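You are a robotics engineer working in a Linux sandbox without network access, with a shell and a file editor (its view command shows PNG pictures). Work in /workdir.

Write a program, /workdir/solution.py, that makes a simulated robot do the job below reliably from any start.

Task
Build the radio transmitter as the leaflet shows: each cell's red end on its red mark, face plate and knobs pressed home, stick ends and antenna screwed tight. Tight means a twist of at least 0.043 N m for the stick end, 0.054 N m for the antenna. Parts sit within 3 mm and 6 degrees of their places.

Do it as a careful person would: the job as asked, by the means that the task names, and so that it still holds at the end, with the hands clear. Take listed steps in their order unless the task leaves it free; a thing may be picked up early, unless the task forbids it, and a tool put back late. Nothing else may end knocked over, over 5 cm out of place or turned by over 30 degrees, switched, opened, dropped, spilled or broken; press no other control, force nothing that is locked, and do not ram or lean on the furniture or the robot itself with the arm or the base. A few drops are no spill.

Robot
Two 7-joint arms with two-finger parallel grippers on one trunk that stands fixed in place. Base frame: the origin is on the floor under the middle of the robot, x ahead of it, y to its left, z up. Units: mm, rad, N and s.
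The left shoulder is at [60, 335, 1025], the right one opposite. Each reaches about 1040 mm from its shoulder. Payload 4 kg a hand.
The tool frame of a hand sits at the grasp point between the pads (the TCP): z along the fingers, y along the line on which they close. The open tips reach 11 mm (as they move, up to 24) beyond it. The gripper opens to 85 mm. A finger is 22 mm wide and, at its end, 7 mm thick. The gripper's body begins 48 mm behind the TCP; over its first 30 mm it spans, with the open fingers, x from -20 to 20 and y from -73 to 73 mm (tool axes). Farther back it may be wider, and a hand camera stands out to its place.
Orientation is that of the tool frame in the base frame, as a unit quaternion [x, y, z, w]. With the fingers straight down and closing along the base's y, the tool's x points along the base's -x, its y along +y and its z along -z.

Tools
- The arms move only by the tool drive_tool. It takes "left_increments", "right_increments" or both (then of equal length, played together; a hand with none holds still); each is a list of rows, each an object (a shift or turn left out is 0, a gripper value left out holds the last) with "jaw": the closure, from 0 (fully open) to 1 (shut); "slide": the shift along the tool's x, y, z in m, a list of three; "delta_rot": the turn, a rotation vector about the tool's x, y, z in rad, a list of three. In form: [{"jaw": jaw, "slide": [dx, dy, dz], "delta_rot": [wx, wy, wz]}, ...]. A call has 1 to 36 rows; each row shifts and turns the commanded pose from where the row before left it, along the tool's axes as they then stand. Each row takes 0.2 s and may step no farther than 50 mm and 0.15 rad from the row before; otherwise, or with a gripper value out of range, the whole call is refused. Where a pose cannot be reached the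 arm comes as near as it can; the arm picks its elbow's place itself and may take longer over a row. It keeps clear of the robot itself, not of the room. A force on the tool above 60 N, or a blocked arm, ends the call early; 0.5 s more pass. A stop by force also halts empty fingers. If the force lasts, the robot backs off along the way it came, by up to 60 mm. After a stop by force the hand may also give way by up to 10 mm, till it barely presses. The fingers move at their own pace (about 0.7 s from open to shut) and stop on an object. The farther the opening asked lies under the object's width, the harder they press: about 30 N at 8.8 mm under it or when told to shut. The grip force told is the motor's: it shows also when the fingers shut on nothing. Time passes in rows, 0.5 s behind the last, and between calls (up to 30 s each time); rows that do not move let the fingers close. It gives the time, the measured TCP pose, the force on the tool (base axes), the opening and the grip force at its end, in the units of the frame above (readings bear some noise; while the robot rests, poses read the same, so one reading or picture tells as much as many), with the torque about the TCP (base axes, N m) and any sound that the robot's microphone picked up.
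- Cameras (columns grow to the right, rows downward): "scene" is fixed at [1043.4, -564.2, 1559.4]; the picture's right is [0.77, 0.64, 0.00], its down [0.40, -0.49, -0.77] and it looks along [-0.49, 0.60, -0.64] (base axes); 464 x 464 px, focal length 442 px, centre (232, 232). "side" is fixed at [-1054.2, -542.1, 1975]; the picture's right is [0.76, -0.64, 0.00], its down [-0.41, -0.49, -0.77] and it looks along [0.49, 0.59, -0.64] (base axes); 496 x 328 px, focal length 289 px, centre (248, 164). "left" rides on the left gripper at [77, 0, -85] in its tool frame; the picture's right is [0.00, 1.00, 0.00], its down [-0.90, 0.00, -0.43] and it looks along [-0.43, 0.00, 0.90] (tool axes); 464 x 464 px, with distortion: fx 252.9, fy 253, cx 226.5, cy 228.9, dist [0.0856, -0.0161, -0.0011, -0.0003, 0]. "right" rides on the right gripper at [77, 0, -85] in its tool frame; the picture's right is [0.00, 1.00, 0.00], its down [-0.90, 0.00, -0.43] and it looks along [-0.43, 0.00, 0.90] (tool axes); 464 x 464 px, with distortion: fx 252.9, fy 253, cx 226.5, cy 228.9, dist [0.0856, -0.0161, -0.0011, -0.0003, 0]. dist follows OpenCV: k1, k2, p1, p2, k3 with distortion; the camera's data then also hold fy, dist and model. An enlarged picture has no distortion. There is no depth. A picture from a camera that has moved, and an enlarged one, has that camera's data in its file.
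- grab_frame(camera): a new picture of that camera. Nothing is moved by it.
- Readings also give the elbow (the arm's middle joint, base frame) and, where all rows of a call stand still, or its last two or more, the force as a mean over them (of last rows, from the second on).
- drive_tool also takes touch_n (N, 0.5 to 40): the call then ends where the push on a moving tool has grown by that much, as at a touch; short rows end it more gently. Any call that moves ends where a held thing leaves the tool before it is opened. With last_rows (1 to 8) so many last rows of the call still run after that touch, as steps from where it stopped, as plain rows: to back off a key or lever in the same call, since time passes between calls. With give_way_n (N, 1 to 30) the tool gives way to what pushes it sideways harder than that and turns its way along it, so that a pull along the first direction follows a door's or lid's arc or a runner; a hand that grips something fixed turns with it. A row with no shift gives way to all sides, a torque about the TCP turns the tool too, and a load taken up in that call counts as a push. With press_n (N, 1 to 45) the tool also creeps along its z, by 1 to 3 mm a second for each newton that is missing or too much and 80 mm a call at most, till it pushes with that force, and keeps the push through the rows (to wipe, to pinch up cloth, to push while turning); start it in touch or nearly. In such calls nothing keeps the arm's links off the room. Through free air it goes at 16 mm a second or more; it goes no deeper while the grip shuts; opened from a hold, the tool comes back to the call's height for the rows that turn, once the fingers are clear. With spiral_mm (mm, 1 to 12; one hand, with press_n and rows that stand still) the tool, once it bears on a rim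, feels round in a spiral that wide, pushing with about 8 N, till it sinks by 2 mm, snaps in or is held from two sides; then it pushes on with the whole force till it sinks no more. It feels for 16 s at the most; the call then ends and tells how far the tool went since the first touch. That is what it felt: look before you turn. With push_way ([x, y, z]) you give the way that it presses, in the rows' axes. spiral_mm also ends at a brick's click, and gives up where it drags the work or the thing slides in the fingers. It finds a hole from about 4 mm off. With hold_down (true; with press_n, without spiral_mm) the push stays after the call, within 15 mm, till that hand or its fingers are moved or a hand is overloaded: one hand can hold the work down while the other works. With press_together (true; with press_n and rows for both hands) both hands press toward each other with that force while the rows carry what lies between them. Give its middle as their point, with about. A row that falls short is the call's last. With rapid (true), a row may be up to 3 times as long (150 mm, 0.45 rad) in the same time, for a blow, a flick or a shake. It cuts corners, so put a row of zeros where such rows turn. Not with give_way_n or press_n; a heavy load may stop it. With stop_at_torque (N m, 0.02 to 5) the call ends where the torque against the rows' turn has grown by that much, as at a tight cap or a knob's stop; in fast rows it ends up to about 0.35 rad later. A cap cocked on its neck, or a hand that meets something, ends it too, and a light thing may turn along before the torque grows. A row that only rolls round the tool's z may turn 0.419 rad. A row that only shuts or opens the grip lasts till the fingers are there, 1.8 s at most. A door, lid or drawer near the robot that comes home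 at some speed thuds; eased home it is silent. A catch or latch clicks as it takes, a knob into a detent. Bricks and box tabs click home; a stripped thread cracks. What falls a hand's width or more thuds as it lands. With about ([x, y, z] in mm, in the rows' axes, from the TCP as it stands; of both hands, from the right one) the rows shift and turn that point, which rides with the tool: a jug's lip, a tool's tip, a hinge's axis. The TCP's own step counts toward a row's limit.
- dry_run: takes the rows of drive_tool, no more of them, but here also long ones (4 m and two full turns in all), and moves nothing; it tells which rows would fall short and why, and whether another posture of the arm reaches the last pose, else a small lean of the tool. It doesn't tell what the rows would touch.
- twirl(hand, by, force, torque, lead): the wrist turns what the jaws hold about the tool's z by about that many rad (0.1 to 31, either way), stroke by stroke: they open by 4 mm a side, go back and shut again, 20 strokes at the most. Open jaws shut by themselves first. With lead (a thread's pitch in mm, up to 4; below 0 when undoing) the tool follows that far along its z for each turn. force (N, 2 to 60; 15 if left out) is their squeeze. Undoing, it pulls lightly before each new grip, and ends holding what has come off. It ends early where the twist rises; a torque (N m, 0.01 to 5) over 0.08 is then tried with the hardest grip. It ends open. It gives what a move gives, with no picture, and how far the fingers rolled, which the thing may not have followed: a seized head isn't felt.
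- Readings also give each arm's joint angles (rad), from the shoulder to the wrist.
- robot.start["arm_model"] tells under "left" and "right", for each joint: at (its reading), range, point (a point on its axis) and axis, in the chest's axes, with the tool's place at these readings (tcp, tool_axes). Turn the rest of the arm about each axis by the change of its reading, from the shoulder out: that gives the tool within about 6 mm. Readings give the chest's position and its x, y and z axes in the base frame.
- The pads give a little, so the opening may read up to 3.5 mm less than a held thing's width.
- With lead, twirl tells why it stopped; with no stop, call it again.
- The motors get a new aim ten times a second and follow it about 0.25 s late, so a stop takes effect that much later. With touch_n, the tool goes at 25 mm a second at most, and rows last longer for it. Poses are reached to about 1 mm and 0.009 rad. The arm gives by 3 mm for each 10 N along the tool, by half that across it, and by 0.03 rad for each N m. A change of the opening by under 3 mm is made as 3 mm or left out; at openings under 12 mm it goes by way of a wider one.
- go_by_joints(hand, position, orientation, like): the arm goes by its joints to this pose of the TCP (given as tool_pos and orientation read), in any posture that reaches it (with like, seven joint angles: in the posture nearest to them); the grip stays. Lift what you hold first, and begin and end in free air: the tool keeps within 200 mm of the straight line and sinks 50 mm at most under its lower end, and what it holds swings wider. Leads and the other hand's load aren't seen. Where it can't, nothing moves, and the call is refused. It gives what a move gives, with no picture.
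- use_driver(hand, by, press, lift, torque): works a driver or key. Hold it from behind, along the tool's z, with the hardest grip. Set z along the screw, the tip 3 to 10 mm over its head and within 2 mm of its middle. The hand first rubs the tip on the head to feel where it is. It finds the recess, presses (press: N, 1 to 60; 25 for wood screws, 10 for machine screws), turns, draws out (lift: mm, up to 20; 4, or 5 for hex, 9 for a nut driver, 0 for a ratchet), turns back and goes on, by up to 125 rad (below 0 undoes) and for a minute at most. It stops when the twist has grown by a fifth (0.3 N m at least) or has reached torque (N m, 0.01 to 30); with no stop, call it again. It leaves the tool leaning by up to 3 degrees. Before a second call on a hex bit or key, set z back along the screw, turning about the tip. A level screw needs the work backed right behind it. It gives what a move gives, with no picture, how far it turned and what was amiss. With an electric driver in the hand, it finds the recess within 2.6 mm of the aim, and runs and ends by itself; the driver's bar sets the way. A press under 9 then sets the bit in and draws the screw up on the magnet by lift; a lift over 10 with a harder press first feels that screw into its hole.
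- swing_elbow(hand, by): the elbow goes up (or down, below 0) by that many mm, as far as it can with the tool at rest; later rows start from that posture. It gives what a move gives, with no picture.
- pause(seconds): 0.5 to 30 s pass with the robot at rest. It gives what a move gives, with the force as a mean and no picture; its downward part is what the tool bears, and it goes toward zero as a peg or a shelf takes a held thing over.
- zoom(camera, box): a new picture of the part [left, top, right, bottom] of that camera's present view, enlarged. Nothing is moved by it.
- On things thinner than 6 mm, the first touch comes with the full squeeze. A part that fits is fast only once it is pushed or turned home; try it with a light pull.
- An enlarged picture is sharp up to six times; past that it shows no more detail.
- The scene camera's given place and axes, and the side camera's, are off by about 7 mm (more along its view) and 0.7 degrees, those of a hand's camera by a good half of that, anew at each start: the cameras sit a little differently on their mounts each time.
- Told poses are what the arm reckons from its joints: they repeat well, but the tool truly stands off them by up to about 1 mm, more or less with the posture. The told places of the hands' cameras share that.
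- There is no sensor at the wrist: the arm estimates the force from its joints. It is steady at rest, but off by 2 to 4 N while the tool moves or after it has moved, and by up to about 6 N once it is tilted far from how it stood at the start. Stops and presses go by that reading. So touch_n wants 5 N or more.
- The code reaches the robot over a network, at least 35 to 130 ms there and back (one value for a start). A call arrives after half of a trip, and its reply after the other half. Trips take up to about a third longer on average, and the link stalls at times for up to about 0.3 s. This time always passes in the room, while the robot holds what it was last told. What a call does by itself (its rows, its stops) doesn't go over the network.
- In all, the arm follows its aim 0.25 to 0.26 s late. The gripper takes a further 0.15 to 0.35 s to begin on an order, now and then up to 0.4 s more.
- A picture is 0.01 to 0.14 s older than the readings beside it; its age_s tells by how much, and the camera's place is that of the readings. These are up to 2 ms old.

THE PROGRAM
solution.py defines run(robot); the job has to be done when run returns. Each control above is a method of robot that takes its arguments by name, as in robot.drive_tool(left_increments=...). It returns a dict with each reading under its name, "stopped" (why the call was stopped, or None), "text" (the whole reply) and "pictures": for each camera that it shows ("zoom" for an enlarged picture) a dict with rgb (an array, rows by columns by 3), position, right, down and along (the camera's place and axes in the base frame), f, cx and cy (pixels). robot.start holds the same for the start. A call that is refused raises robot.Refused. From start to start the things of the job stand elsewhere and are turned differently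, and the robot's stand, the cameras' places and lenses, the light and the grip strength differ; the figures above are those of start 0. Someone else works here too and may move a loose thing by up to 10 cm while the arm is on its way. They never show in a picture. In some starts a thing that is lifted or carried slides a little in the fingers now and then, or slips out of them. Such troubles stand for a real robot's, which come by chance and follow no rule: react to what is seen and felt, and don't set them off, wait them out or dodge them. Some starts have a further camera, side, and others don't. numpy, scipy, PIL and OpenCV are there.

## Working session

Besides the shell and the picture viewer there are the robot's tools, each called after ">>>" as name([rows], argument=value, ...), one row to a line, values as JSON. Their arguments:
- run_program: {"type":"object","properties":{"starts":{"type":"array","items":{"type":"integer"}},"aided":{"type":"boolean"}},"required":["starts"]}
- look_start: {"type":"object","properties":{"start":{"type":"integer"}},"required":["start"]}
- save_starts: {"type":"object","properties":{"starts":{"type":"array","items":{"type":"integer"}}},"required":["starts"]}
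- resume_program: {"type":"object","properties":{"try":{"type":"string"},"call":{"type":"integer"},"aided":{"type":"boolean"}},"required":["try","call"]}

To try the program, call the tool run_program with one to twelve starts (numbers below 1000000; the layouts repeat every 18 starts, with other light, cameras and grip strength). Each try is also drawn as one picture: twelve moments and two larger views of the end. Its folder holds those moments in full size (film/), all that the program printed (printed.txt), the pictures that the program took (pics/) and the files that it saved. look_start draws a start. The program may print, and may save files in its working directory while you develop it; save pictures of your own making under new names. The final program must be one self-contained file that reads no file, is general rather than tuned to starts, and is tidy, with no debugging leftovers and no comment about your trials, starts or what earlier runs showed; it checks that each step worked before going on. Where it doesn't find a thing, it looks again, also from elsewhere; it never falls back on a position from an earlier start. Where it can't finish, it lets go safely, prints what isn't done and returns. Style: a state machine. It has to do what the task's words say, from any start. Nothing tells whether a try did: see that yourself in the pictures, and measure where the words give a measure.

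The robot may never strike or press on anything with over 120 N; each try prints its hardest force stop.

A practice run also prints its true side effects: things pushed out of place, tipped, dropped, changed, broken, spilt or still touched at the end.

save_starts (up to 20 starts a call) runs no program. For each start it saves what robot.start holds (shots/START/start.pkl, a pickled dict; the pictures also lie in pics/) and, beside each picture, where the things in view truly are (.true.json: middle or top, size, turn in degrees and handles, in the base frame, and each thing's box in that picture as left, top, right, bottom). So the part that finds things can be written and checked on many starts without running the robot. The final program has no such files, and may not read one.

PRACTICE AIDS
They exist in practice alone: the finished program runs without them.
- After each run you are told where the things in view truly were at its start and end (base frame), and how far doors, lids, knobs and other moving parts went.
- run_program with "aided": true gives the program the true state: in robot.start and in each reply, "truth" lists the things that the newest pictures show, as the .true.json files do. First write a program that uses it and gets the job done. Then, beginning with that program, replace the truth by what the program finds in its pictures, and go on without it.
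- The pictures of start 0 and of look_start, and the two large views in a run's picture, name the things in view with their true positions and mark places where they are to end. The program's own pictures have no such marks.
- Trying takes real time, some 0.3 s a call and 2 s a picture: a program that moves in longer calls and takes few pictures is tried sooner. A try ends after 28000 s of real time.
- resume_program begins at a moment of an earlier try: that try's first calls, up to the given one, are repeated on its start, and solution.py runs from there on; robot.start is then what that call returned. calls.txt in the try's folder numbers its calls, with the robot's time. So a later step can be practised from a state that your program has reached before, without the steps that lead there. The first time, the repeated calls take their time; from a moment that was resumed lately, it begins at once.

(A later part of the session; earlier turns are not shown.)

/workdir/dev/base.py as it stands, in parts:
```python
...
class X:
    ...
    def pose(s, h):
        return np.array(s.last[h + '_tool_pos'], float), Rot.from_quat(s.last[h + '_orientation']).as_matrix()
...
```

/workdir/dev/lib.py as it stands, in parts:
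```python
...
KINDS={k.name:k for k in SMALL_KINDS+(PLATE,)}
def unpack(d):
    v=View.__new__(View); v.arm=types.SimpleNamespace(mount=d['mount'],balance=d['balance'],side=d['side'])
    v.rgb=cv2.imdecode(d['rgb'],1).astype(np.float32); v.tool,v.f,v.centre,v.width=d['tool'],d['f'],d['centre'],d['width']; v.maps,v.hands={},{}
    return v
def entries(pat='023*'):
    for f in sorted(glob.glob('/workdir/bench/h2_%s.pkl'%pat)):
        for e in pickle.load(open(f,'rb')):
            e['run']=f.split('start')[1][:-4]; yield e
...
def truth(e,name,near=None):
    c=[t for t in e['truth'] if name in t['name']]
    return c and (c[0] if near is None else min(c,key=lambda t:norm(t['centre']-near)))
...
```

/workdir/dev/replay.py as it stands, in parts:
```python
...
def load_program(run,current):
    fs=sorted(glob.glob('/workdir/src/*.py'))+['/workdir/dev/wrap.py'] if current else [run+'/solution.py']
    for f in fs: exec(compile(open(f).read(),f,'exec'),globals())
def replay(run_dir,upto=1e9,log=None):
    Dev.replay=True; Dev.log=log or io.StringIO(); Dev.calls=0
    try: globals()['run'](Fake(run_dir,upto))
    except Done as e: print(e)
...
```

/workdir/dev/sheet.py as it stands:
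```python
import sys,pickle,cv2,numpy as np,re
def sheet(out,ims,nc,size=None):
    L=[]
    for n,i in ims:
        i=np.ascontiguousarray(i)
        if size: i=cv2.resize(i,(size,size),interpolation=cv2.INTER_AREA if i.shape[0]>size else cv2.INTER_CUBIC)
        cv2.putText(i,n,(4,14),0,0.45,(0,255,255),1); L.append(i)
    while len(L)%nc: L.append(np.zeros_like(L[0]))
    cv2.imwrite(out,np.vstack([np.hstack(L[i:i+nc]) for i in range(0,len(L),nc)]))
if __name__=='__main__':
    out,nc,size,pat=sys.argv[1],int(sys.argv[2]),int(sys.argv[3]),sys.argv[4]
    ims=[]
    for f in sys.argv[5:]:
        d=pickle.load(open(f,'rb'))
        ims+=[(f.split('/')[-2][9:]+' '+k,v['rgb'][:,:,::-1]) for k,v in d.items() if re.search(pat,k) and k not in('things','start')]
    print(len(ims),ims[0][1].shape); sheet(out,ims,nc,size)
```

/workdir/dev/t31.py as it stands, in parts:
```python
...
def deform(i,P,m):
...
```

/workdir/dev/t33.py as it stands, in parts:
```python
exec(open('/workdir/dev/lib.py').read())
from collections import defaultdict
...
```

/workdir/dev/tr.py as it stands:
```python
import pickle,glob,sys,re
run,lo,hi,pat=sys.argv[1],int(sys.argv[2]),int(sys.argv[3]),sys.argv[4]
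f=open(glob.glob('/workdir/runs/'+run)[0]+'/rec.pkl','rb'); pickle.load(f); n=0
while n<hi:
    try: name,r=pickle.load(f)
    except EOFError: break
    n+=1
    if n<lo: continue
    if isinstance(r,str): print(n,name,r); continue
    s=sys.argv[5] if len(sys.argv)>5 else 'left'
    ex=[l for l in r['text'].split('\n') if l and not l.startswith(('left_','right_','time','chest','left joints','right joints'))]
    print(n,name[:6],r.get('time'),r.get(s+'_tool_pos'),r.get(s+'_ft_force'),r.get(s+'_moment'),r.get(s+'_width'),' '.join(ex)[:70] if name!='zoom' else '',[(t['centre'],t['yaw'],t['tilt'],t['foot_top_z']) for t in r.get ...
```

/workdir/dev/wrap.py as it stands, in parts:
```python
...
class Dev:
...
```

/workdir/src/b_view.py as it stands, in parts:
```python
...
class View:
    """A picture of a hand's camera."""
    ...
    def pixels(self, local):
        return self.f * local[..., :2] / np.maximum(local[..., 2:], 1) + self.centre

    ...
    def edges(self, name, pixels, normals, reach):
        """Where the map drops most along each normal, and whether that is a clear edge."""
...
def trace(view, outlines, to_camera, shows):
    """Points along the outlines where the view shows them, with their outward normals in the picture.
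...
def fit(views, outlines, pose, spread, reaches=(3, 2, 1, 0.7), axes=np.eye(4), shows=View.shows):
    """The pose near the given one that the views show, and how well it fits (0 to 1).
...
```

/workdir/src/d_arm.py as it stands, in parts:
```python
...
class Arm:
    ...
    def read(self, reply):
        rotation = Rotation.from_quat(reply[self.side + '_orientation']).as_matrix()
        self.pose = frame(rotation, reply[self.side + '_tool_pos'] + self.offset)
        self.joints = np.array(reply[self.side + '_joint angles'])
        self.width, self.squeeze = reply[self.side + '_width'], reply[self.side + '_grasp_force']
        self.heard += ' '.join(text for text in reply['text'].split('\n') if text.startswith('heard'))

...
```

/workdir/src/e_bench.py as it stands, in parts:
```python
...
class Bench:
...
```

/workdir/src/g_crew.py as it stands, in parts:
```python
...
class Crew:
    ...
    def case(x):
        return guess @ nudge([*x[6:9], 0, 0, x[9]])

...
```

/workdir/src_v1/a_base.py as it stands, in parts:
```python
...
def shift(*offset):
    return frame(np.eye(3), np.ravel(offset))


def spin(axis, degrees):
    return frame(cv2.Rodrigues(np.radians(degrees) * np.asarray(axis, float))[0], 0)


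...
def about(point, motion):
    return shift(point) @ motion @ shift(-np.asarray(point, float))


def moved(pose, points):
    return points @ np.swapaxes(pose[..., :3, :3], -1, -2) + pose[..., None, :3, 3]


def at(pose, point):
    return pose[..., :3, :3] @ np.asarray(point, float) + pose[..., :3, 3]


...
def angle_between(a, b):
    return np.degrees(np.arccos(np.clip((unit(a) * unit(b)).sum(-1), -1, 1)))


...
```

```bash
cd /workdir && awk '/^INSPECT.*stick end/{p=1} p' runs/023_start48/log.txt | grep -v '^CHOOSE' | awk '/fit attempt/{n++; if(n>1) next} !/fit attempt/{n=0} {print}' | cut -c1-175 | awk '/^SCREW/{q=1} /^(CHECK|INSPECT)/{q=0} !q' | head -150
```

```text
INSPECT #261 t393 stick end
    .l n14 [ 450.3  380.2 1000.1] e[0.4 0.4 0.2] a0.2 F[ 3.  -0.5 -0.5] w85.2  
    .r n12 [ 786.5 -248.8  870.4] e[0.5 0.  0.5] a0.4 F[0.7 0.9 0.3] w85.2  
    .r n10 [ 781.3 -214.   878.1] e[ 0.2  0.5 -0.2] a0.3 F[0.  0.7 0.2] w85.2  
   ways stick end 2 0.42 [ 827.9 -196.   748. ] y-157.6 t87.0 ; 0.41 [ 827.5 -195.4  748. ] y54.2 t87.0 TRUE d[ 5.9 -5.  -4. ] y-126 t180
   ways stick end 2 1.01 [ 823.8 -192.2  752.9] y-159.2 t179.9 TRUE d[ 1.8 -1.2  0.9] y-126 t180
PLAN #266 t403 stick end
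   move stick end right w15 gap5.0 c16.0 seat=False lean 26>26 take[ 816.  -191.9  776.4] put[ 568.7 -200.   788.5]
PICK #266 t403 stick end
    .r n12 [ 796.4 -190.8  816.5] e[-0.   0.5 -0.4] a0.2 F[-0.5  0.6 -0.3] w85.2  
   fit pick stick end sup 0.98 d[-0.2  1.3 -0. ] r[-0.   0.1 -1.4] TRUE d[1.6 0.1 0.9] y-126 t180
    .r n4 [ 815.5 -190.7  806.3] e[-0.4 -0.2 -0.2] a0.2 F[ 0.3  0.4 -0.6] w24.8  
    .r n8 [ 816.2 -190.4  775.7] e[ 0.3  0.1 -0.7] a0.1 F[-0.3  1.5 -0.8] w24.8 touch=7 
    .r n1 [ 816.2 -190.5  776.7] e[ 0.2 -0.1  0.6] a0.1 F[ 0.1  1.3 -0.7] w12.0  
    .r n3 [ 815.7 -190.7  806.9] e[-0.2 -0.2  0.4] a0.2 F[-0.1  0.3 -1.1] w12.0  
CARRY #272 t419 stick end
    .r n28 [ 568.5 -200.7  818.8] e[-0.  -0.9  0.2] a0.3 F[-0.5  1.   2.4] w12.0  
   fit attempt stick end sup 0.96 d[ 1.1 -1.   0.1] r[-2.2 -2.   0. ] TRUE d[ 0.6 -0.7 -0.5] y13 t179
   margins rise 0.0 room 33.9
    .r n1 [ 568.5 -200.2  818.9] e[ 0.1 -0.2  0.3] a0.2 F[-0.1  3.   0.8] w12.0  
SET_DOWN #275 t426 stick end
    .r n6 [ 568.4 -200.3  797.8] e[-0.  -0.3 -0.5] a0.2 F[1.2 1.7 0.9] w12.0 touch=7 
    .r n8 [ 568.5 -199.6  787.8] e[0.1 0.4 0.5] a0.2 F[0.4 1.5 0.5] w12.0 touch=5 
    .r n1 [ 568.4 -199.6  787.8] e[-0.1  0.2  0.3] a0.1 F[0.4 1.4 0.4] w24.8  
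    .r n3 [ 568.3 -199.9  818.1] e[-0.1 -0.2  0.1] a0.1 F[0.1 1.7 1.7] w24.8  
INSPECT #279 t433 stick end
    .r n7 [ 597.  -199.6  901.5] e[-0.7 -0.7  0.4] a0.4 F[-0.9  1.1  0.6] w84.8  
    .r n13 [ 601.5 -286.   864.3] e[-0.3 -0.1 -0.1] a0.3 F[0.7 2.8 2.2] w84.8  
   ways stick end 2 1.00 [ 563.1 -194.   761.2] y-20.3 t179.5 TRUE d[ 1.1 -1.  -2.8] y14 t180
PLAN #283 t439 stick end
   move stick end right w15 gap5.0 c11.0 seat=False lean 51>42 take[ 571.5 -213.   779.9] put[ 620.5 -211.3  780. ]
PICK #283 t439 stick end
    .r n7 [ 584.7 -244.8  808.2] e[-0.9  0.2 -0.1] a0.4 F[-0.6  1.   2.3] w84.8  
   fit pick stick end sup 0.97 d[-0.6  0.5 -0. ] r[ 0.1 -0.   4. ] TRUE d[ 0.5 -0.5 -2.8] y14 t180
    .r n4 [ 571.8 -211.4  812.3] e[-0.4  0.5  0.4] a0.2 F[0.4 1.8 0.9] w25.2  
    .r n9 [ 572.5 -212.1  780.1] e[ 0.3 -0.2  0.2] a0.3 F[0.2 2.1 1.5] w25.2 touch=7 
    .r n1 [ 572.5 -212.1  780.3] e[ 0.2 -0.1  0.3] a0.4 F[0.1 1.7 2. ] w11.6  
    .r n3 [ 572.4 -211.9  811.8] e[ 0.2  0.  -0.1] a0.2 F[0.1 1.7 1.6] w11.6  
CARRY #289 t455 stick end
    .r n15 [ 620.5 -211.   808.3] e[ 0.2 -0.1  0.5] a0.2 F[-1.   0.6  0.2] w11.6  
   fit attempt stick end sup 0.74 d[ 0.1 -0.1  0.4] r[ 2.3  1.3 -0. ] TRUE d[ 1.5  0.3 -0.6] y30 t87
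   margins rise 0.0 room 13.1
    .r n1 [ 619.8 -210.7  806.7] e[ 0.1 -0.6 -0.7] a0.3 F[ 0.9  0.6 -0.5] w11.6  
SET_DOWN #292 t459 stick end
    .r n5 [ 619.  -210.4  789.1] e[-0.7 -0.3  0.4] a0.2 F[-0.7  0.6  0.7] w11.6 touch=7 
    .r n8 [ 619.6 -209.8  777.3] e[-0.1  0.3 -0.4] a0.2 F[-0.5  0.5 -0.1] w11.6 touch=5 
    .r n1 [ 619.6 -209.8  777.2] e[-0.1  0.2 -0.4] a0.1 F[-0.6  0.5  0. ] w24.8  
    .r n2 [ 618.9 -210.   805.3] e[-0.7 -0.1 -0.7] a0.1 F[-0.2  1.4 -0.5] w24.8  
INSPECT #296 t465 stick end
    .r n18 [ 626.1 -246.7  898.7] e[-0.3  0.6  0.5] a0.1 F[-0.1  0.6  0.2] w85.2  
    .r n10 [ 630.2 -295.8  882.1] e[0.2 0.5 0.2] a0.3 F[-0.5  0.8  0.2] w85.2  
   ways stick end 2 1.10 [ 630.6 -229.   759.9] y32.1 t86.9 TRUE d[ 1.6 -1.   0.9] y31 t85
PLAN #300 t473 stick end
   move stick end right w15 gap5.0 c3.4 seat=True lean 36>52 take[ 639.  -244.2  781.8] put[696.8 -11.2 829.7]
PICK #300 t473 stick end
    .r n16 [ 650.9 -267.   818.3] e[-0.9  0.  -0.2] a0.1 F[-0.3  1.9  1.2] w85.2  
   fit pick stick end sup 0.61 d[ 0.5 -4.7 -0.1] r[-0.  -0.   1.8] TRUE d[ 1.9 -5.8  0.8] y31 t85
    .r n4 [ 639.2 -249.2  808.4] e[-0.6 -0.5  0.1] a0.5 F[0.2 1.5 1.7] w25.2  
    .r n7 [ 640.3 -248.8  781.3] e[ 0.5 -0.1 -0.5] a0.1 F[0.2 1.7 1.1] w25.2 touch=7 
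    .r n1 [ 640.8 -249.7  783.6] e[ 0.8 -1.   2. ] a0.2 F[1.5 0.5 4.3] w0.0  
    .r n2 [ 639.7 -248.6  807.8] e[-0.1  0.1 -0.5] a0.2 F[1.1 1.5 1.9] w28.0  
  SETBACK the fingers did not close on the stick end
RECOVER #306 t484 stick end
INSPECT #306 t484 stick end
    .r n15 [ 615.6 -217.8  899.2] e[0.1 0.6 0.1] a0.1 F[-0.4  2.1  1.3] w85.2  
    .r n9 [ 587.8 -271.4  888.2] e[-0.1 -0.1 -0.5] a0.3 F[-0.7  1.5  0.2] w85.2  
   ways stick end 2 1.15 [ 629.2 -228.1  759.9] y29.7 t87.0 TRUE d[ 2.2 -1.1  0.9] y29 t87
PLAN #310 t491 stick end
   move stick end right w15 gap5.0 c3.7 seat=True lean 36>52 take[ 637.  -243.6  781.8] put[696.8 -11.2 829.7]
PICK #310 t491 stick end
    .r n26 [ 648.1 -266.3  817.5] e[-0.6  0.7 -1. ] a0.4 F[-0.9  0.9  0.9] w85.2  
   fit pick stick end sup 0.98 d[-0.9 -0.5 -0.1] r[ 0.   0.  -0.1] TRUE d[ 1.3 -1.5  0.8] y29 t87
    .r n4 [ 636.  -244.   808.6] e[-0.   0.1  0.3] a0.1 F[-0.4  1.2  1. ] w25.2  
    .r n7 [ 636.2 -244.4  781.8] e[ 0.2 -0.3  0.1] a0.3 F[0.2 1.4 1.2] w25.2 touch=7 
    .r n1 [ 636.  -244.3  781.6] e[-0.1 -0.1 -0.2] a0.4 F[-0.1  2.2  0.8] w14.4  
    .r n3 [ 636.1 -244.1  809.1] e[0.1 0.  0.8] a0.2 F[0.  1.  1.8] w14.4  
CARRY #316 t504 stick end
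    .r n4 [ 635.2 -243.6  943.3] e[-0.9  0.5  0.8] a0.2 F[0.3 1.5 2.1] w14.4  
  SETBACK a move was refused: it found no way there; nothing moved
RECOVER #318 t506 stick end
    .r n1 [ 635.1 -243.7  942.5] e[-0.6  0.2 -0.3] a0.1 F[0.4 1.6 2. ] w14.4  
    .r n5 [ 637.2 -243.6  807.6] e[ 1.2  0.5 -0.7] a0.2 F[-0.5  0.3  0.9] w14.4  
    .r n5 [ 636.4 -244.2  791. ] e[ 0.4 -0.1 -0.7] a0.1 F[0.7 1.2 1.8] w14.4 touch=7 
    .r n8 [ 636.3 -244.6  781.3] e[ 0.3 -0.5  0.6] a0.2 F[-0.3  1.2  2.5] w14.4 touch=5 
    .r n1 [ 636.4 -244.5  780.3] e[ 0.3 -0.2 -0.7] a0.5 F[0.1 2.9 0.4] w25.2  
    .r n2 [ 636.5 -244.5  808.4] e[ 0.3 -0.1  0.4] a0.3 F[1.1 2.1 1.1] w25.2  
INSPECT #324 t514 stick end
    .r n8 [ 651.7 -241.5  898.1] e[-0.3 -0.5  0.1] a0.4 F[ 0.7  2.  -0.1] w84.8  
    .r n10 [ 647.7 -301.4  878.5] e[-0.2  0.2 -0.3] a0.4 F[0.  2.5 1.1] w84.8  
   ways stick end 2 1.13 [ 629.6 -228.   759.9] y29.4 t87.0 TRUE d[ 1.6 -1.   0.9] y29 t87
PLAN #328 t520 stick end
   move stick end right w15 gap5.0 c3.7 seat=True lean 36>52 take[ 637.4 -243.6  781.8] put[696.8 -11.2 829.7]
PICK #328 t520 stick end
    .r n7 [ 648.3 -267.   818.1] e[-0.8 -0.1 -0.4] a0.3 F[-0.3  1.3  1.3] w84.8  
   fit pick stick end sup 1.00 d[-0.9 -0.  -0.1] r[ 0.   0.  -0.1] TRUE d[ 0.7 -1.1  0.8] y29 t87
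    .r n4 [ 636.5 -243.9  809.1] e[ 0.  -0.3  0.8] a0.2 F[-0.6  1.9  0.9] w25.2  
    .r n7 [ 636.8 -243.8  781.3] e[ 0.3 -0.2 -0.5] a0.2 F[0.6 2.4 1. ] w25.2 touch=7 
    .r n1 [ 638.2 -244.7  784.7] e[ 1.6 -1.   3.1] a0.1 F[-0.1  0.   2.2] w0.0  stopped in row 1 (right hand): the held thing left the tool; the commanded pose is now the meas
  SETBACK the right arm stopped in row 1 (right hand): the held thing left the tool; the commanded pose is now the measured one
RECOVER #333 t529 stick end
INSPECT #333 t529 stick end
    .r n10 [ 652.4 -240.4  898.2] e[ 0.2 -0.2 -0.1] a0.2 F[0.4 2.3 0.7] w85.2  
    .r n10 [ 647.6 -300.7  878.8] e[-0.6  0.1 -0.2] a0.3 F[0.8 1.6 2.1] w85.2  
   ways stick end 2 1.14 [ 628.7 -223.6  759.9] y49.1 t86.9 TRUE d[ 1.7 -1.6  0.9] y47 t87
PLAN #337 t535 stick end
   move stick end right w15 gap5.0 c4.7 seat=True lean 36>52 take[ 641.2 -235.6  781.8] put[696.8 -11.2 829.7]
PICK #337 t535 stick end
    .r n10 [ 649.2 -254.7  818. ] e[-0.5  0.4 -0.5] a0.3 F[-1.1  2.1  0.9] w85.2  
   fit pick stick end sup 0.99 d[-1.3 -0.3 -0.1] r[ 0.   0.  -0.2] TRUE d[ 0.4 -1.9  0.8] y47 t87
    .r n4 [ 640.4 -235.9  809.1] e[0.6 0.1 0.8] a0.3 F[0.9 1.5 0.7] w25.2  
    .r n7 [ 639.7 -236.2  781.7] e[-0.1 -0.2 -0. ] a0.3 F[-0.3  1.6  1.2] w25.2 touch=7 
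    .r n1 [ 639.6 -236.2  781.7] e[-0.2 -0.1 -0. ] a0.4 F[0.5 2.2 2.7] w0.0  stopped in row 1 (right hand): the held thing left the tool; the commanded pose is now the measure
  SETBACK the right arm stopped in row 1 (right hand): the held thing left the tool; the commanded pose is now the measured one
RECOVER #342 t544 stick end
INSPECT #342 t544 stick end
    .r n11 [ 647.1 -227.9  899.7] e[ 0.3 -0.1  0.3] a0.5 F[-0.5  1.5  0.8] w85.2  
    .r n10 [ 650.7 -299.7  876.1] e[-0.2 -0.1 -0.3] a0.2 F[-0.9  2.3  1.2] w85.2  
   ways stick end 2 0.15 [ 627.4 -223.9  760. ] y48.9 t87.0 ; 0.15 [ 627.4 -223.9  760. ] y-137.0 t87.0 TRUE d[ 22.4 -22.9   1. ] y-67 t85
   ways stick end 2 0.15 [ 626.8 -223.3  765. ] y0.0 t0.0 TRUE d[ 21.8 -22.3   6. ] y-67 t85
  SETBACK the stick end is not where it was
RECOVER #346 t551 stick end
SURVEY #346 t551 stick end
    .r n24 [614.7 165.7 952.1] e[-0.9  0.  -0.4] a0.2 F[-0.6  0.6 -1.1] w85.2  
   ways trim knob 1 0.87 [559.7 263.3 751.9] y169.5 t105.8 ; 0.87 [559.7 263.3 751.9] y-10.5 t74.2 TRUE d[ 1.7 -1.7  3.9] y-2 t90
   ways trim knob 1 0.33 [ 499.3 -115.4  749.1] y-80.1 t90.0 TRUE d[-33.7  39.6 -10.9] y46 t0
    .r n6 [551.7  55.5 952.4] e[ 0.6  0.1 -0.1] a0.3 F[ 0.8  0.4 -0.6] w85.2  
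   ways menu knob 1 0.59 [ 608.4 -190.   766.8] y-121.2 t90.0 TRUE d[-57.6 -19.    6.8] y103 t0
   ways menu knob 1 1.11 [ 669.5 -169.8  760.5] y6.2 t0.0 TRUE d[3.5 1.2 0.5] y103 t0
   ways stick end 1 1.15 [ 608.2 -199.4  760. ] y0.7 t87.0 TRUE d[3.2 1.6 1. ] y-67 t85
   ways trim knob 1 1.15 [ 536.3 -154.7  761. ] y2.9 t0.0 TRUE d[3.3 0.3 1. ] y46 t0
    .r n6 [616.8 -54.5 952. ] e[ 0.2 -0.2 -0.5] a0.2 F[-0.5  0.5 -1. ] w85.2  
    .r n6 [ 551.6 -164.5  952.5] e[-0.5  0.1 -0. ] a0.2 F[0.4 0.9 0.5] w85.2  
   ways antenna 1 1.15 [ 783.5 -325.   796.5] y7.4 t0.0 TRUE d[3.5 2.  0.5] y-90 t0
   ways stick end 1 1.15 [ 636.2 -345.2  760. ] y13.0 t87.0 TRUE d[3.2 0.8 1. ] y-35 t87
INSPECT #362 t565 stick end
    .r n6 [ 580.5 -220.   896.6] e[-0.   0.4 -0.1] a0.2 F[-0.1  1.   1. ] w85.2  
    .r n11 [ 570.6 -201.1  896. ] e[ 0.  -0.1  0.1] a0.1 F[-0.2  1.   0.3] w85.2  
   ways stick end 2 0.98 [ 606.1 -200.8  759.9] y66.9 t86.9 ; 0.96 [ 606.6 -200.6  759.9] y-12.4 t86.9 TRUE d[1.1 0.2 0.9] y-67 t85
   ways stick end 2 0.98 [ 606.1 -200.8  759.9] y66.9 t86.9 ; 0.97 [ 606.6 -200.6  759.9] y-25.2 t87.0 TRUE d[1.1 0.2 0.9] y-67 t85
    .r n22 [ 572.9 -202.   867.4] e[ 0.4 -0.3 -0.4] a0.3 F[-0.7  0.6  0.4] w85.2  
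   ways stick end 3 1.03 [ 606.3 -200.1  759.8] y22.3 t86.9 TRUE d[1.3 0.9 0.8] y-67 t85
PLAN #368 t576 stick end
   move stick end right w15 gap5.0 c7.3 seat=False lean 3>3 take[ 612.2 -197.8  781. ] put[ 566.5 -201.1  781.2]
PICK #368 t576 stick end
    .r n27 [ 610.5 -198.2  825.7] e[ 0.5  0.5 -0.2] a0.2 F[-0.1  0.9 -0.1] w85.2  
   fit pick stick end sup 0.82 d[ 0.5 -0.4 -0.1] r[ 0.  -0.1  0.5] TRUE d[1.9 0.4 0.7] y-67 t85
    .r n4 [ 612.5 -198.2  807.2] e[-0.3 -0.   0.1] a0.4 F[-0.3  1.1  0. ] w25.2  
    .r n7 [ 612.4 -198.4  781.2] e[-0.4 -0.2  0.3] a0.4 F[-0.2  1.5  0.3] w24.8 touch=7 
    .r n1 [ 612.3 -198.3  781.2] e[-0.3 -0.   0.2] a0.2 F[-0.2  1.6  0.1] w14.8  
    .r n3 [ 613.3 -197.9  807.6] e[0.5 0.3 0.5] a0.3 F[0.2 0.1 1.3] w14.8  
```

```bash
cd /workdir && python dev/replay.py 023_start48 'pick|ways' 280 332
```

```text
pick: the fingers did not close on the display module
inspect: the display module is not where it was
pick: the fingers did not close on the stick end
carry: a move was refused: it found no way there; nothing moved
diverged at 333: drive_tool vs drive_tool
12
```

View /workdir/v/a.png

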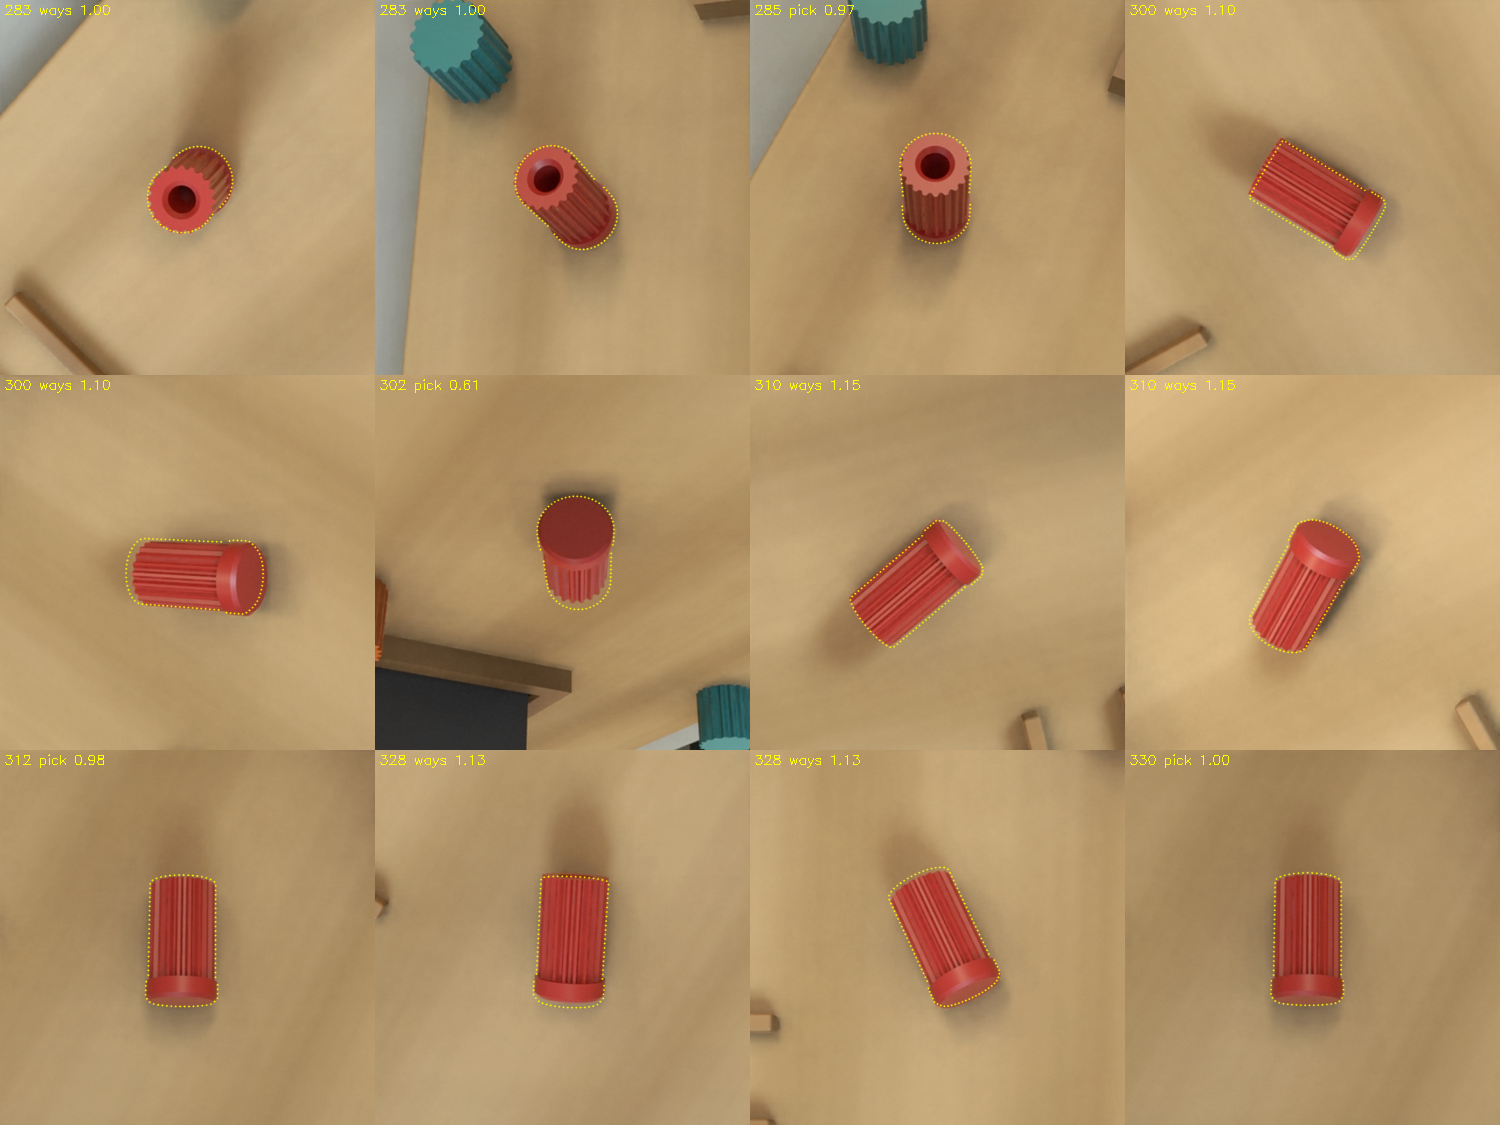

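```bash
cd /workdir && cat dev/harvest.py dev/bm.py; ls bench | head -40; grep -h 'fit pick' runs/023*/log.txt | awk '{for(i=1;i<=NF;i++) if($i=="sup") print $(i+1), $3}' | sort -n | head -24 | tr '\n' ';'
```

```text
import sys,os
exec(open('/workdir/dev/replay.py').read().split("if __name__")[0])
rd=glob.glob('/workdir/runs/'+sys.argv[1])[0]
load_program(rd,False)
out=[]
def pv(v): return dict(rgb=v.rgb.astype(np.uint8),f=v.f,centre=v.centre,tool=v.tool,width=v.width,mount=v.arm.mount,balance=v.arm.balance,side=v.arm.side)
def pb(b): return dict(case=b.case,board=b.board,things=[(t.kind.name,t.pose.copy(),t.fitted) for t in b.things])
_r=Bench.recognise
def rec(s,views,kind,point,floor):
    r=_r(s,views,kind,point,floor)
    out.append(dict(what='rec',call=Dev.calls,views=[pv(v) for v in views],kind=kind.name,point=point,bench=pb(s),truth=list(Dev.truth),res=[(sc,t.pose) for sc,t in r]))
    return r
Bench.recognise=rec
_o=Crew.overview
def ov(s,spot):
    v=_o(s,spot); out.append(dict(what='ov',call=Dev.calls,views=[pv(v)],spot=spot,bench=pb(s.bench),truth=list(Dev.truth))); return v
Crew.overview=ov
try: replay(rd,int(sys.argv[2]) if len(sys.argv)>2 else 1e9)
except BaseException as e: print('end',repr(e)[:100])
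os.makedirs('/workdir/bench',exist_ok=True)
pickle.dump(out,open('/workdir/bench/'+os.path.basename(rd)+'.pkl','wb')); print(rd,len(out))
exec(open('/workdir/dev/h.py').read().split('class FA')[0])
KN=dict(radio=RADIO,display=DISPLAY,menu=MENU_KNOB,trim=TRIM_KNOB,gimbal=GIMBAL,cell=CELL,end=STICK_END,antenna=ANTENNA,plate=PLATE)
BYNAME={k.name:k for k in KN.values()}
class FA: pass
def mkview(p):
    v=View.__new__(View); a=FA(); a.mount,a.balance,a.side=p['mount'],p['balance'],p['side']
    v.arm,v.width,v.tool,v.rgb,v.f,v.centre,v.maps,v.hands=a,p['width'],p['tool'],p['rgb'].astype(np.float32),p['f'],p['centre'],{},{}
    return v
def mkbench(p):
    b=Bench(p['board']); b.case=p['case']; b.things=[Thing(BYNAME[n],q,f) for n,q,f in p['things']]; return b
def records(pat='*'):
    for f in sorted(glob.glob('/workdir/bench/%s.pkl'%pat)):
        for r in pickle.load(open(f,'rb')):
            r['run']=os.path.basename(f)[:-4]; yield r
def nearest(r,kind,point):
    c=[t for t in r['truth'] if kind.name in t['name']]
    return min(c,key=lambda t:norm(np.array(t['centre'])[:2]-point[:2])) if c else None
def show(v,outlines=(),pose=None,shows=None,k=1.5):
    im=cv2.resize(np.ascontiguousarray((255*(v.rgb/255)**0.7).astype(np.uint8)[:,:,::-1]),None,fx=k,fy=k,interpolation=cv2.INTER_CUBIC)
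    if outlines:
        for _,P,px,n in trace(v,outlines,inv(v.camera)@pose,shows or View.shows):
            for p in px: cv2.circle(im,tuple(((p+0.5)*k*16-8).astype(int).tolist()),18,(0,255,255),-1,cv2.LINE_AA,4)
    return im
020_start0.pkl
022_start1.pkl
022_start10.pkl
022_start11.pkl
022_start12.pkl
022_start2.pkl
022_start3.pkl
022_start4.pkl
022_start5.pkl
022_start6.pkl
022_start7.pkl
022_start8.pkl
022_start9.pkl
h2_023_start41.pkl
h2_023_start42.pkl
h2_023_start43.pkl
h2_023_start44.pkl
h2_023_start45.pkl
h2_023_start46.pkl
h2_023_start47.pkl
h2_023_start48.pkl
h2_023_start49.pkl
h2_023_start51.pkl
h2_023_start52.pkl
h2_023_start53.pkl
0.00 radio;0.11 antenna;0.16 antenna;0.23 stick;0.61 stick;0.66 stick;0.78 stick;0.79 stick;0.80 stick;0.80 stick;0.82 display;0.82 display;0.82 display;0.82 display;0.82 display;0.82 display;0.82 display;0.82 display;0.82 display;0.82 display;0.82 display;0.82 stick;0.83 display;0.84 stick;
```

```bash
cd /workdir && cat > dev/h3.py <<'E'
# harvest the inspect views (last weigh of each inspect) and the pick views
import sys,pickle,glob,types
exec(open('/workdir/dev/replay.py').read().split("if __name__")[0])
rd='/workdir/runs/'+sys.argv[1]
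load_program(rd,False)
out=[]
def pack(view):
    a=view.arm
    return dict(rgb=cv2.imencode('.png',view.rgb.astype(np.uint8))[1],tool=view.tool,f=view.f,centre=view.centre,width=view.width,mount=a.mount,balance=a.balance,side=a.side)
_w=Bench.weigh
def weigh(s,views,thing,floor):
    r=_w(s,views,thing,floor)
    if len(views)>1:
        e=dict(who='inspect',views=[pack(v) for v in views],kind=thing.kind.name,start=thing.pose.copy(),res=[(a,t.pose.copy()) for a,t in r],case=s.case.copy(),board=s.board.copy(),things=[(t.kind.name,t.pose.copy(),t.fitted,False) for t in s.things],truth=Dev.truth,call=Dev.calls)
        if out and out[-1]['call']==e['call']: out.pop()
        out.append(e)
    return r
Bench.weigh=weigh
try: replay(rd)
except SystemError: pass
pickle.dump(out,open('/workdir/bench/h2_i%s.pkl'%sys.argv[1],'wb')); print(sys.argv[1],len(out))
E
(for s in 41 42 43 44 45 46; do python dev/h3.py 023_start$s | tail -1; done) > /tmp/h1.txt 2>&1 & (for s in 47 48 49 51 52 53; do python dev/h3.py 023_start$s | tail -1; done) > /tmp/h2.txt 2>&1; wait; cat /tmp/h1.txt /tmp/h2.txt | tr '\n' ' '; cat /tmp/h1.txt >/dev/null
```

```text
023_start41 19 023_start42 16 023_start43 19 023_start44 16 023_start45 16 023_start46 17 023_start47 8 023_start48 20 023_start49 23 023_start51 24 023_start52 16 023_start53 10 
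```

```bash
cd /workdir && cat > dev/t34.py <<'E'
exec(open('/workdir/dev/lib.py').read())
from scipy.optimize import least_squares
from collections import defaultdict
R=defaultdict(list); E=list(entries('i023*'))
for e in E:
    k=KINDS[e['kind']]; s,p=e['res'][0]
    if s<0.7: continue
    t=truth(e,k.name,at(p,k.middle)); R[k.name,int(round(angle_between(p[:3,2],Z)/45))*45].append([s,*(at(p,k.middle)-t['centre']),e['board'][2,3]-752, at(p,k.middle)[2],t['centre'][2]])
for k,r in sorted(R.items()): r=np.array(r); print(k,len(r),r.mean(0)[:5],r.std(0)[:4], np.sort(r[:,0])[:3])
def bundle(name,deform,names):
    k=KINDS[name]; obs=[]
    for e in E:
        s,p=e['res'][0]
        if e['kind']!=name or s<0.85: continue
        rows=[]
        for d in e['views']:
            v=unpack(d)
            pv,sv=fit([v],k.outlines,p,(1,1,.1,.1,.1,2))
            for o,P,px,n in trace(v,k.outlines,inv(v.camera)@pv,View.shows):
                sc=v.f/moved(inv(v.camera)@pv,P)[:,2].mean(); ed,cl=v.edges(o.look,px,n,max(1.2*sc,2))
                rows.append((v,pv,[i for i,q in enumerate(k.outlines) if q is o][0],P[cl],ed[cl],n[cl]/sc))
        vs={}
        for r in rows: vs.setdefault(id(r[0]),[]).append(r)
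        obs+=list(vs.values())
    n=len(names)
    def res(x):
        out=[]
        for j,rows in enumerate(obs):
            y=x[n+4*j:n+4*j+4]; out.append([y[2]/0.6*0.2])
            for v,pv,i,P,ed,nn in rows:
                q=shift(y[:3])@about(at(pv,k.middle),spin(Z,y[3]))@pv
                out.append(((v.pixels(moved(inv(v.camera)@q,deform(i,P.copy(),x[:n])))-ed)*nn).sum(1)*0.5)
            out.append([y[3]*0.02])
        return np.concatenate(out)
    r=least_squares(res,np.zeros(n+4*len(obs)),loss='soft_l1',f_scale=0.1,max_nfev=8)
    print(name,len(obs),dict(zip(names,r.x[:n].round(2).tolist())),np.median(abs(res(0*r.x)))*2,np.median(abs(r.fun))*2,r.x[n:].reshape(-1,4).mean(0))
def rad(P,d): P[:,:2]*=1+np.reshape(d,(-1,1))/np.maximum(norm(P[:,:2],axis=1,keepdims=True),1); return P
def se(i,P,m):
    z=P[:,2].copy(); P=rad(P,m[i]); P[:,2]+=np.interp(z,[0,21,24,25],[m[2],m[3],m[4],m[5]]); return P
bundle('stick end',se,'rbody rcap z0 z21 z24 z25'.split())
def kn(i,P,m): z=P[:,2].copy(); P=rad(P,m[0]); P[:,2]+=z/16*m[1]; return P
bundle('trim knob',kn,['r','h']); bundle('menu knob',kn,['r','h'])
E
time python dev/t34.py
```

```text
('antenna', 0) 8 [ 1.15 -0.08 -0.03 -0.13 -0.12] [0.   0.74 0.24 0.33] [1.14 1.15 1.15]
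('cell', 90) 34 [ 1.08  0.01  0.22 -0.12 -0.08] [0.08 1.01 0.4  0.38] [0.83 0.92 0.92]
('display module', 0) 19 [ 1.01  0.04 -0.04  0.05 -0.03] [0.05 0.9  0.54 0.48] [0.94 0.94 0.97]
('face plate', 0) 10 [0.99 0.15 0.32 1.84 0.01] [0.01 0.81 0.44 0.39] [0.97 0.97 0.99]
('menu knob', 0) 9 [ 1.13 -0.05  0.08 -0.13 -0.12] [0.03 0.44 0.3  0.32] [1.07 1.1  1.11]
('radio module', 0) 12 [ 1.13  0.1  -0.06  0.22 -0.17] [0.05 0.9  0.21 0.35] [1.   1.07 1.13]
('radio module', 90) 3 [ 1.02 -0.7  -0.36 -0.33 -0.33] [0.08 0.12 0.29 0.06] [0.91 1.04 1.1 ]
('stick end', 90) 38 [1.12 0.43 0.01 0.47 0.01] [0.04 0.94 0.67 0.35] [0.96 0.98 1.03]
('stick end', 180) 3 [ 1.01  0.96 -0.54 -0.53  0.27] [0.01 0.74 0.75 1.63] [1.   1.01 1.01]
('stick gimbal', 0) 32 [ 1.08  0.03 -0.05 -0.19 -0.09] [0.08 0.76 0.53 0.34] [0.94 0.95 0.95]
('trim knob', 0) 15 [ 1.14  0.16 -0.    0.38 -0.12] [0.02 0.68 0.28 0.33] [1.06 1.11 1.12]
('trim knob', 90) 15 [ 1.14  0.76  0.06  0.6  -0.04] [0.01 0.31 0.48 0.26] [1.11 1.11 1.14]
stick end 88 {'rbody': -0.02, 'rcap': -0.04, 'z0': 2.47, 'z21': 2.34, 'z24': 2.31, 'z25': 2.23} 0.04907555762454909 0.04655352966524518 [-0.01  0.1  -0.05  0.08]
trim knob 67 {'r': 0.16, 'h': -0.35} 0.2560021137803541 0.17501834704683117 [-0.08 -0.06  0.25  0.02]
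menu knob 18 {'r': 0.12, 'h': -0.38} 0.30934664320982197 0.2673764678081132 [ 0.06 -0.   -0.04 -0.64]
real	0m49.878s
user	0m54.243s
sys	0m0.756s
```

```bash
cd /workdir && grep -B8 -A8 'SETBACK the radio' runs/023_start49/log.txt | cut -c1-170; for s in 41 46; do python dev/tr.py 023_start$s 1 800 'cell' | awk '{n=gsub(/\(\[/,"(["); if(n==2) l=$0} END{print l}' | cut -c1-30,90-300; done; grep -h 'fit seated' runs/023*/log.txt | sed 's/.*fit seated //; s/\[ */[/g' | awk '{for(i=1;i<=NF;i++) if($i=="sup"){s=$(i+1); gsub(/[d\[\]]/,"",$(i+2)); gsub(/\]/,"",$(i+4)); d=sqrt($(i+2)^2+$(i+3)^2+$(i+4)^2); if(s<0.72||d>2) printf "%s %s %.1f; ",$1,s,d}}'
```

```text
    .r n1 [711.2  -5.2 801.7] e[ 0.3  0.2 -0.8] a0.4 F[-1.5  0.5 -0.8] w22.0  
    .r n7 [711.6  -5.2 792.1] e[ 0.7  0.2 -0.7] a0.5 F[-0.7  0.   2.7] w22.0 touch=6 
    .r n1 [711.4  -5.3 794.3] e[0.2 0.  0.6] a0.3 F[-1.6 -1.7 -0.5] w22.0  
    .r n1 [711.5  -5.3 794.2] e[0.2 0.  0.2] a0.5 F[-0.3  0.1 -0.9] w25.6  
    .r n2 [710.8  -5.8 822. ] e[-0.6 -0.5 -0.3] a0.3 F[-1.  -0.2 -0.9] w25.6  
CHECK #79 t130 radio module
    .r n11 [647.    0.6 847.3] e[ 0.3  0.2 -0.3] a0.2 F[ 0.  -2.2  0.2] w85.1  
   fit seated radio module sup 0.89 d[ 1.9 -0.5  1.6] r[-0.6  0.5 -0.7] TRUE d[ 0.9 -0.8  1. ] y-91 t0
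  SETBACK the radio module does not seem to be in its place
RECOVER #81 t134 radio module
CHOOSE #81 t134 radio module
INSPECT #81 t134 radio module
    .r n6 [645.7 -27.9 878.7] e[ 0.4 -0.3  0.2] a0.3 F[ 0.4  0.4 -0.1] w85.1  
    .r n12 [670.1 -53.9 882.6] e[-0.4  0.2 -0. ] a0.3 F[ 0.  -0.5 -0.3] w85.1  
   ways radio module 2 1.00 [716.   -5.2 765.6] y-0.7 t0.1 ; 0.99 [715.9  -4.3 766. ] y-1.0 t89.9 TRUE d[ 1.  -0.2 -0.4] y-91 t0
    .r n8 [682.8 -50.8 856.3] e[0.4 0.  0. ] a0.3 F[-0.8 -0.7  2.2] w85.1  
   ways radio module 3 1.07 [715.9  -5.  765.7] y-0.7 t0.3 TRUE d[ 0.9  0.  -0.3] y-91 t0
749 drive_ 1468.5 [450.0, 379.4.0, 86.0, 771.0], -91.0, 34, [759.0, 784.0]), ([664.0, 5.0, 771.0], -91.0, 12, [760.0, 782.0])]
610 drive_ 1315.1 [450.1, 380.0, 84.0, 771.0], -91.0, 12, [760.0, 782.0]), ([664.0, 5.0, 771.0], -90.0, 11, [760.0, 782.0])]
cell 0.60 0.6; cell 0.52 0.8; cell 0.59 0.7; cell 0.58 0.8; display 0.66 2.1; trim 0.99 2.1; cell 0.58 0.5; stick 0.97 2.2; display 0.67 1.6; face 1.00 3.5; radio 0.00 0.0; stick 1.00 2.1; cell 0.00 0.0; cell 0.00 0.0; display 0.00 0.0; stick 0.96 2.3; cell 0.71 1.4; cell 0.51 0.3; display 0.71 1.1; radio 0.89 2.5; cell 0.68 0.5; display 0.70 1.4; radio 0.98 2.2; display 0.58 1.7; trim 1.00 2.5; cell 0.52 0.8; display 0.60 1.8; trim 1.00 2.4; antenna 0.97 2.2; face 1.00 2.8; radio 0.00 0.0; cell 0.00 0.0; cell 0.00 0.0; display 0.00 0.0; 
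```

```bash
cd /workdir && awk '/^INSPECT.*stick end/{p=1} p' runs/023_start51/log.txt | grep -B12 -A3 'SETBACK the fingers' | cut -c1-175; grep -B14 -A6 'SETBACK the antenna' runs/023_start51/log.txt | cut -c1-175; grep -h -B4 'SETBACK.*not where' runs/023_start4[1-4]/log.txt | grep -E 'fit|ways|SETB' | cut -c1-175
```

```text
    .l n7 [636.8 253.1 913.5] e[-0.2  0.2  0.5] a0.1 F[ 0.  -1.  -2.2] w85.3  
    .l n11 [619.7 229.  909.7] e[-0.4 -0.7 -0.3] a0.2 F[ 0.6 -1.8 -0.6] w85.3  
   ways stick end 2 0.02 [664.6 234.6 768.9] y128.5 t85.1 ; 0.01 [662.2 234.  769.2] y-54.7 t94.1 TRUE d[-6.4 -8.4  9.9] y32 t87
   ways stick end 2 0.96 [672.  242.9 760. ] y74.4 t87.0 TRUE d[ 1.  -0.1  1. ] y32 t87
PLAN #300 t482 stick end
   move stick end left w15 gap5.0 c7.3 seat=False lean 3>3 take[675.5 237.5 781.1] put[547.2  42.2 781.1]
PICK #300 t482 stick end
    .l n8 [674.2 240.1 825.2] e[-0.   0.7 -0.9] a0.2 F[ 0.2  0.1 -1. ] w85.3  
   fit pick stick end sup 0.84 d[-0.4  0.1 -0. ] r[ 0.   0.  -0.2] TRUE d[ 0.6 -0.   1. ] y32 t87
    .l n4 [674.7 237.3 807.4] e[-0.4 -0.3  0.2] a0.3 F[ 0.5 -0.8 -1.6] w25.6  
    .l n7 [675.  237.6 788.4] e[-0.1  0.   7.3] a0.3 F[0.  1.7 1.7] w25.6 touch=7 stopped in row 7 (left hand): the force on the tool changed by as much
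    .l n2 [674.9 237.3 807.4] e[-0.2 -0.3  0.2] a0.6 F[ 0.8 -1.1 -2.5] w28.4  
  SETBACK the fingers did not close on the stick end
RECOVER #305 t496 stick end
CHOOSE #305 t496 stick end
INSPECT #305 t496 stick end
    .r JUMP [742.3  -9.8 816. ]
    .r n5 [742.3 -10.  814.4] e[ 0.   0.  -1.2] a1.0 F[-9.5 -4.6 20.9] w16.0 press=22 heard: snap
    .r JUMP [742.1 -10.  814.4]
    .r n1 [742.1 -10.1 814.3] e[-0.2 -0.1 -0.1] a0.1 F[ 1.1  0.1 -0.1] w20.0  
    .r n3 [742.5  -9.9 845.8] e[ 0.3  0.1 -0.3] a0.1 F[ 0.8 -2.  -3.2] w20.0  
CHECK #633 t1283 trim knob
    .r n14 [740.7 -56.9 903.4] e[ 0.2 -0.1 -0.3] a0.2 F[ 1.  -0.7 -0.1] w85.3  
   fit seated trim knob sup 0.98 d[0.1 0.6 0.1] r[-0.4 -0.1 -0.3] TRUE d[0.1 0.4 2.9] y167 t0
CHOOSE #635 t1287 trim knob
INSPECT #635 t1287 antenna
    .r n9 [ 756.  -290.   917.7] e[ 0.7 -0.6  0.5] a0.2 F[-0.3 -0.1 -1. ] w85.3  
    .r n11 [ 752.4 -210.5  935.2] e[-0.2  0.9  0.4] a0.2 F[ 0.4 -0.9 -0.9] w85.3  
   ways antenna 2 0.62 [ 777.2 -223.1  796.5] y-2.9 t0.1 TRUE d[-2.8  3.9  0.5] y-90 t0
   ways antenna 2 0.37 [ 784.2 -231.1  759.5] y15.1 t90.0 ; 0.34 [ 783.3 -228.7  759.5] y-164.7 t90.0 TRUE d[  4.2  -4.1 -36.5] y-90 t0
  SETBACK the antenna is not where it was
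RECOVER #639 t1293 antenna
CHOOSE #639 t1293 antenna
SURVEY #639 t1293 antenna
    .r n16 [ 450.3 -379.4 1000.1] e[0.3 0.6 0.3] a0.3 F[-0.9 -1.  -0.5] w85.3  
    .l n10 [616.3 265.6 952.7] e[0.5 0.3 0.2] a0.3 F[ 1.4  1.1 -0.4] w85.3  
    .l n6 [550.2 155.4 952.4] e[-0.6  0.  -0.1] a0.1 F[ 0.1 -0.1  0.6] w85.3  
   fit pick antenna sup 0.11 d[ 1.3 -0.9 -0. ] r[ 0.   0.  -0.4] TRUE d[-8.2  4.6 -0.1] y-90 t0
  SETBACK the antenna is not where it was
  SETBACK the right arm stopped in row 5 (right hand): the held thing left the tool; the commanded pose is now the measured one
  SETBACK the stick gimbal is not where it was
  SETBACK the right arm stopped in row 15 (right hand): the held thing left the tool; the commanded pose is now the measured one
  SETBACK the cell is not where it was
   fit pick stick gimbal sup 0.23 d[ 4.8 -0.2  0. ] r[ 0.   0.1 -2.2] TRUE d[-38.8  22.    5.6] y7 t0
  SETBACK the stick gimbal is not where it was
   fit pick antenna sup 0.16 d[-0.2 -1.2  0. ] r[0.  0.  0.3] TRUE d[-8.7  4.2 -0.3] y-90 t0
  SETBACK the antenna is not where it was
   fit pick radio module sup 0.00 d[0. 0. 0.] r[-0. -0. -0.] TRUE d[-24.  -63.5   0.1] y130 t0
  SETBACK the radio module is not where it was
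```

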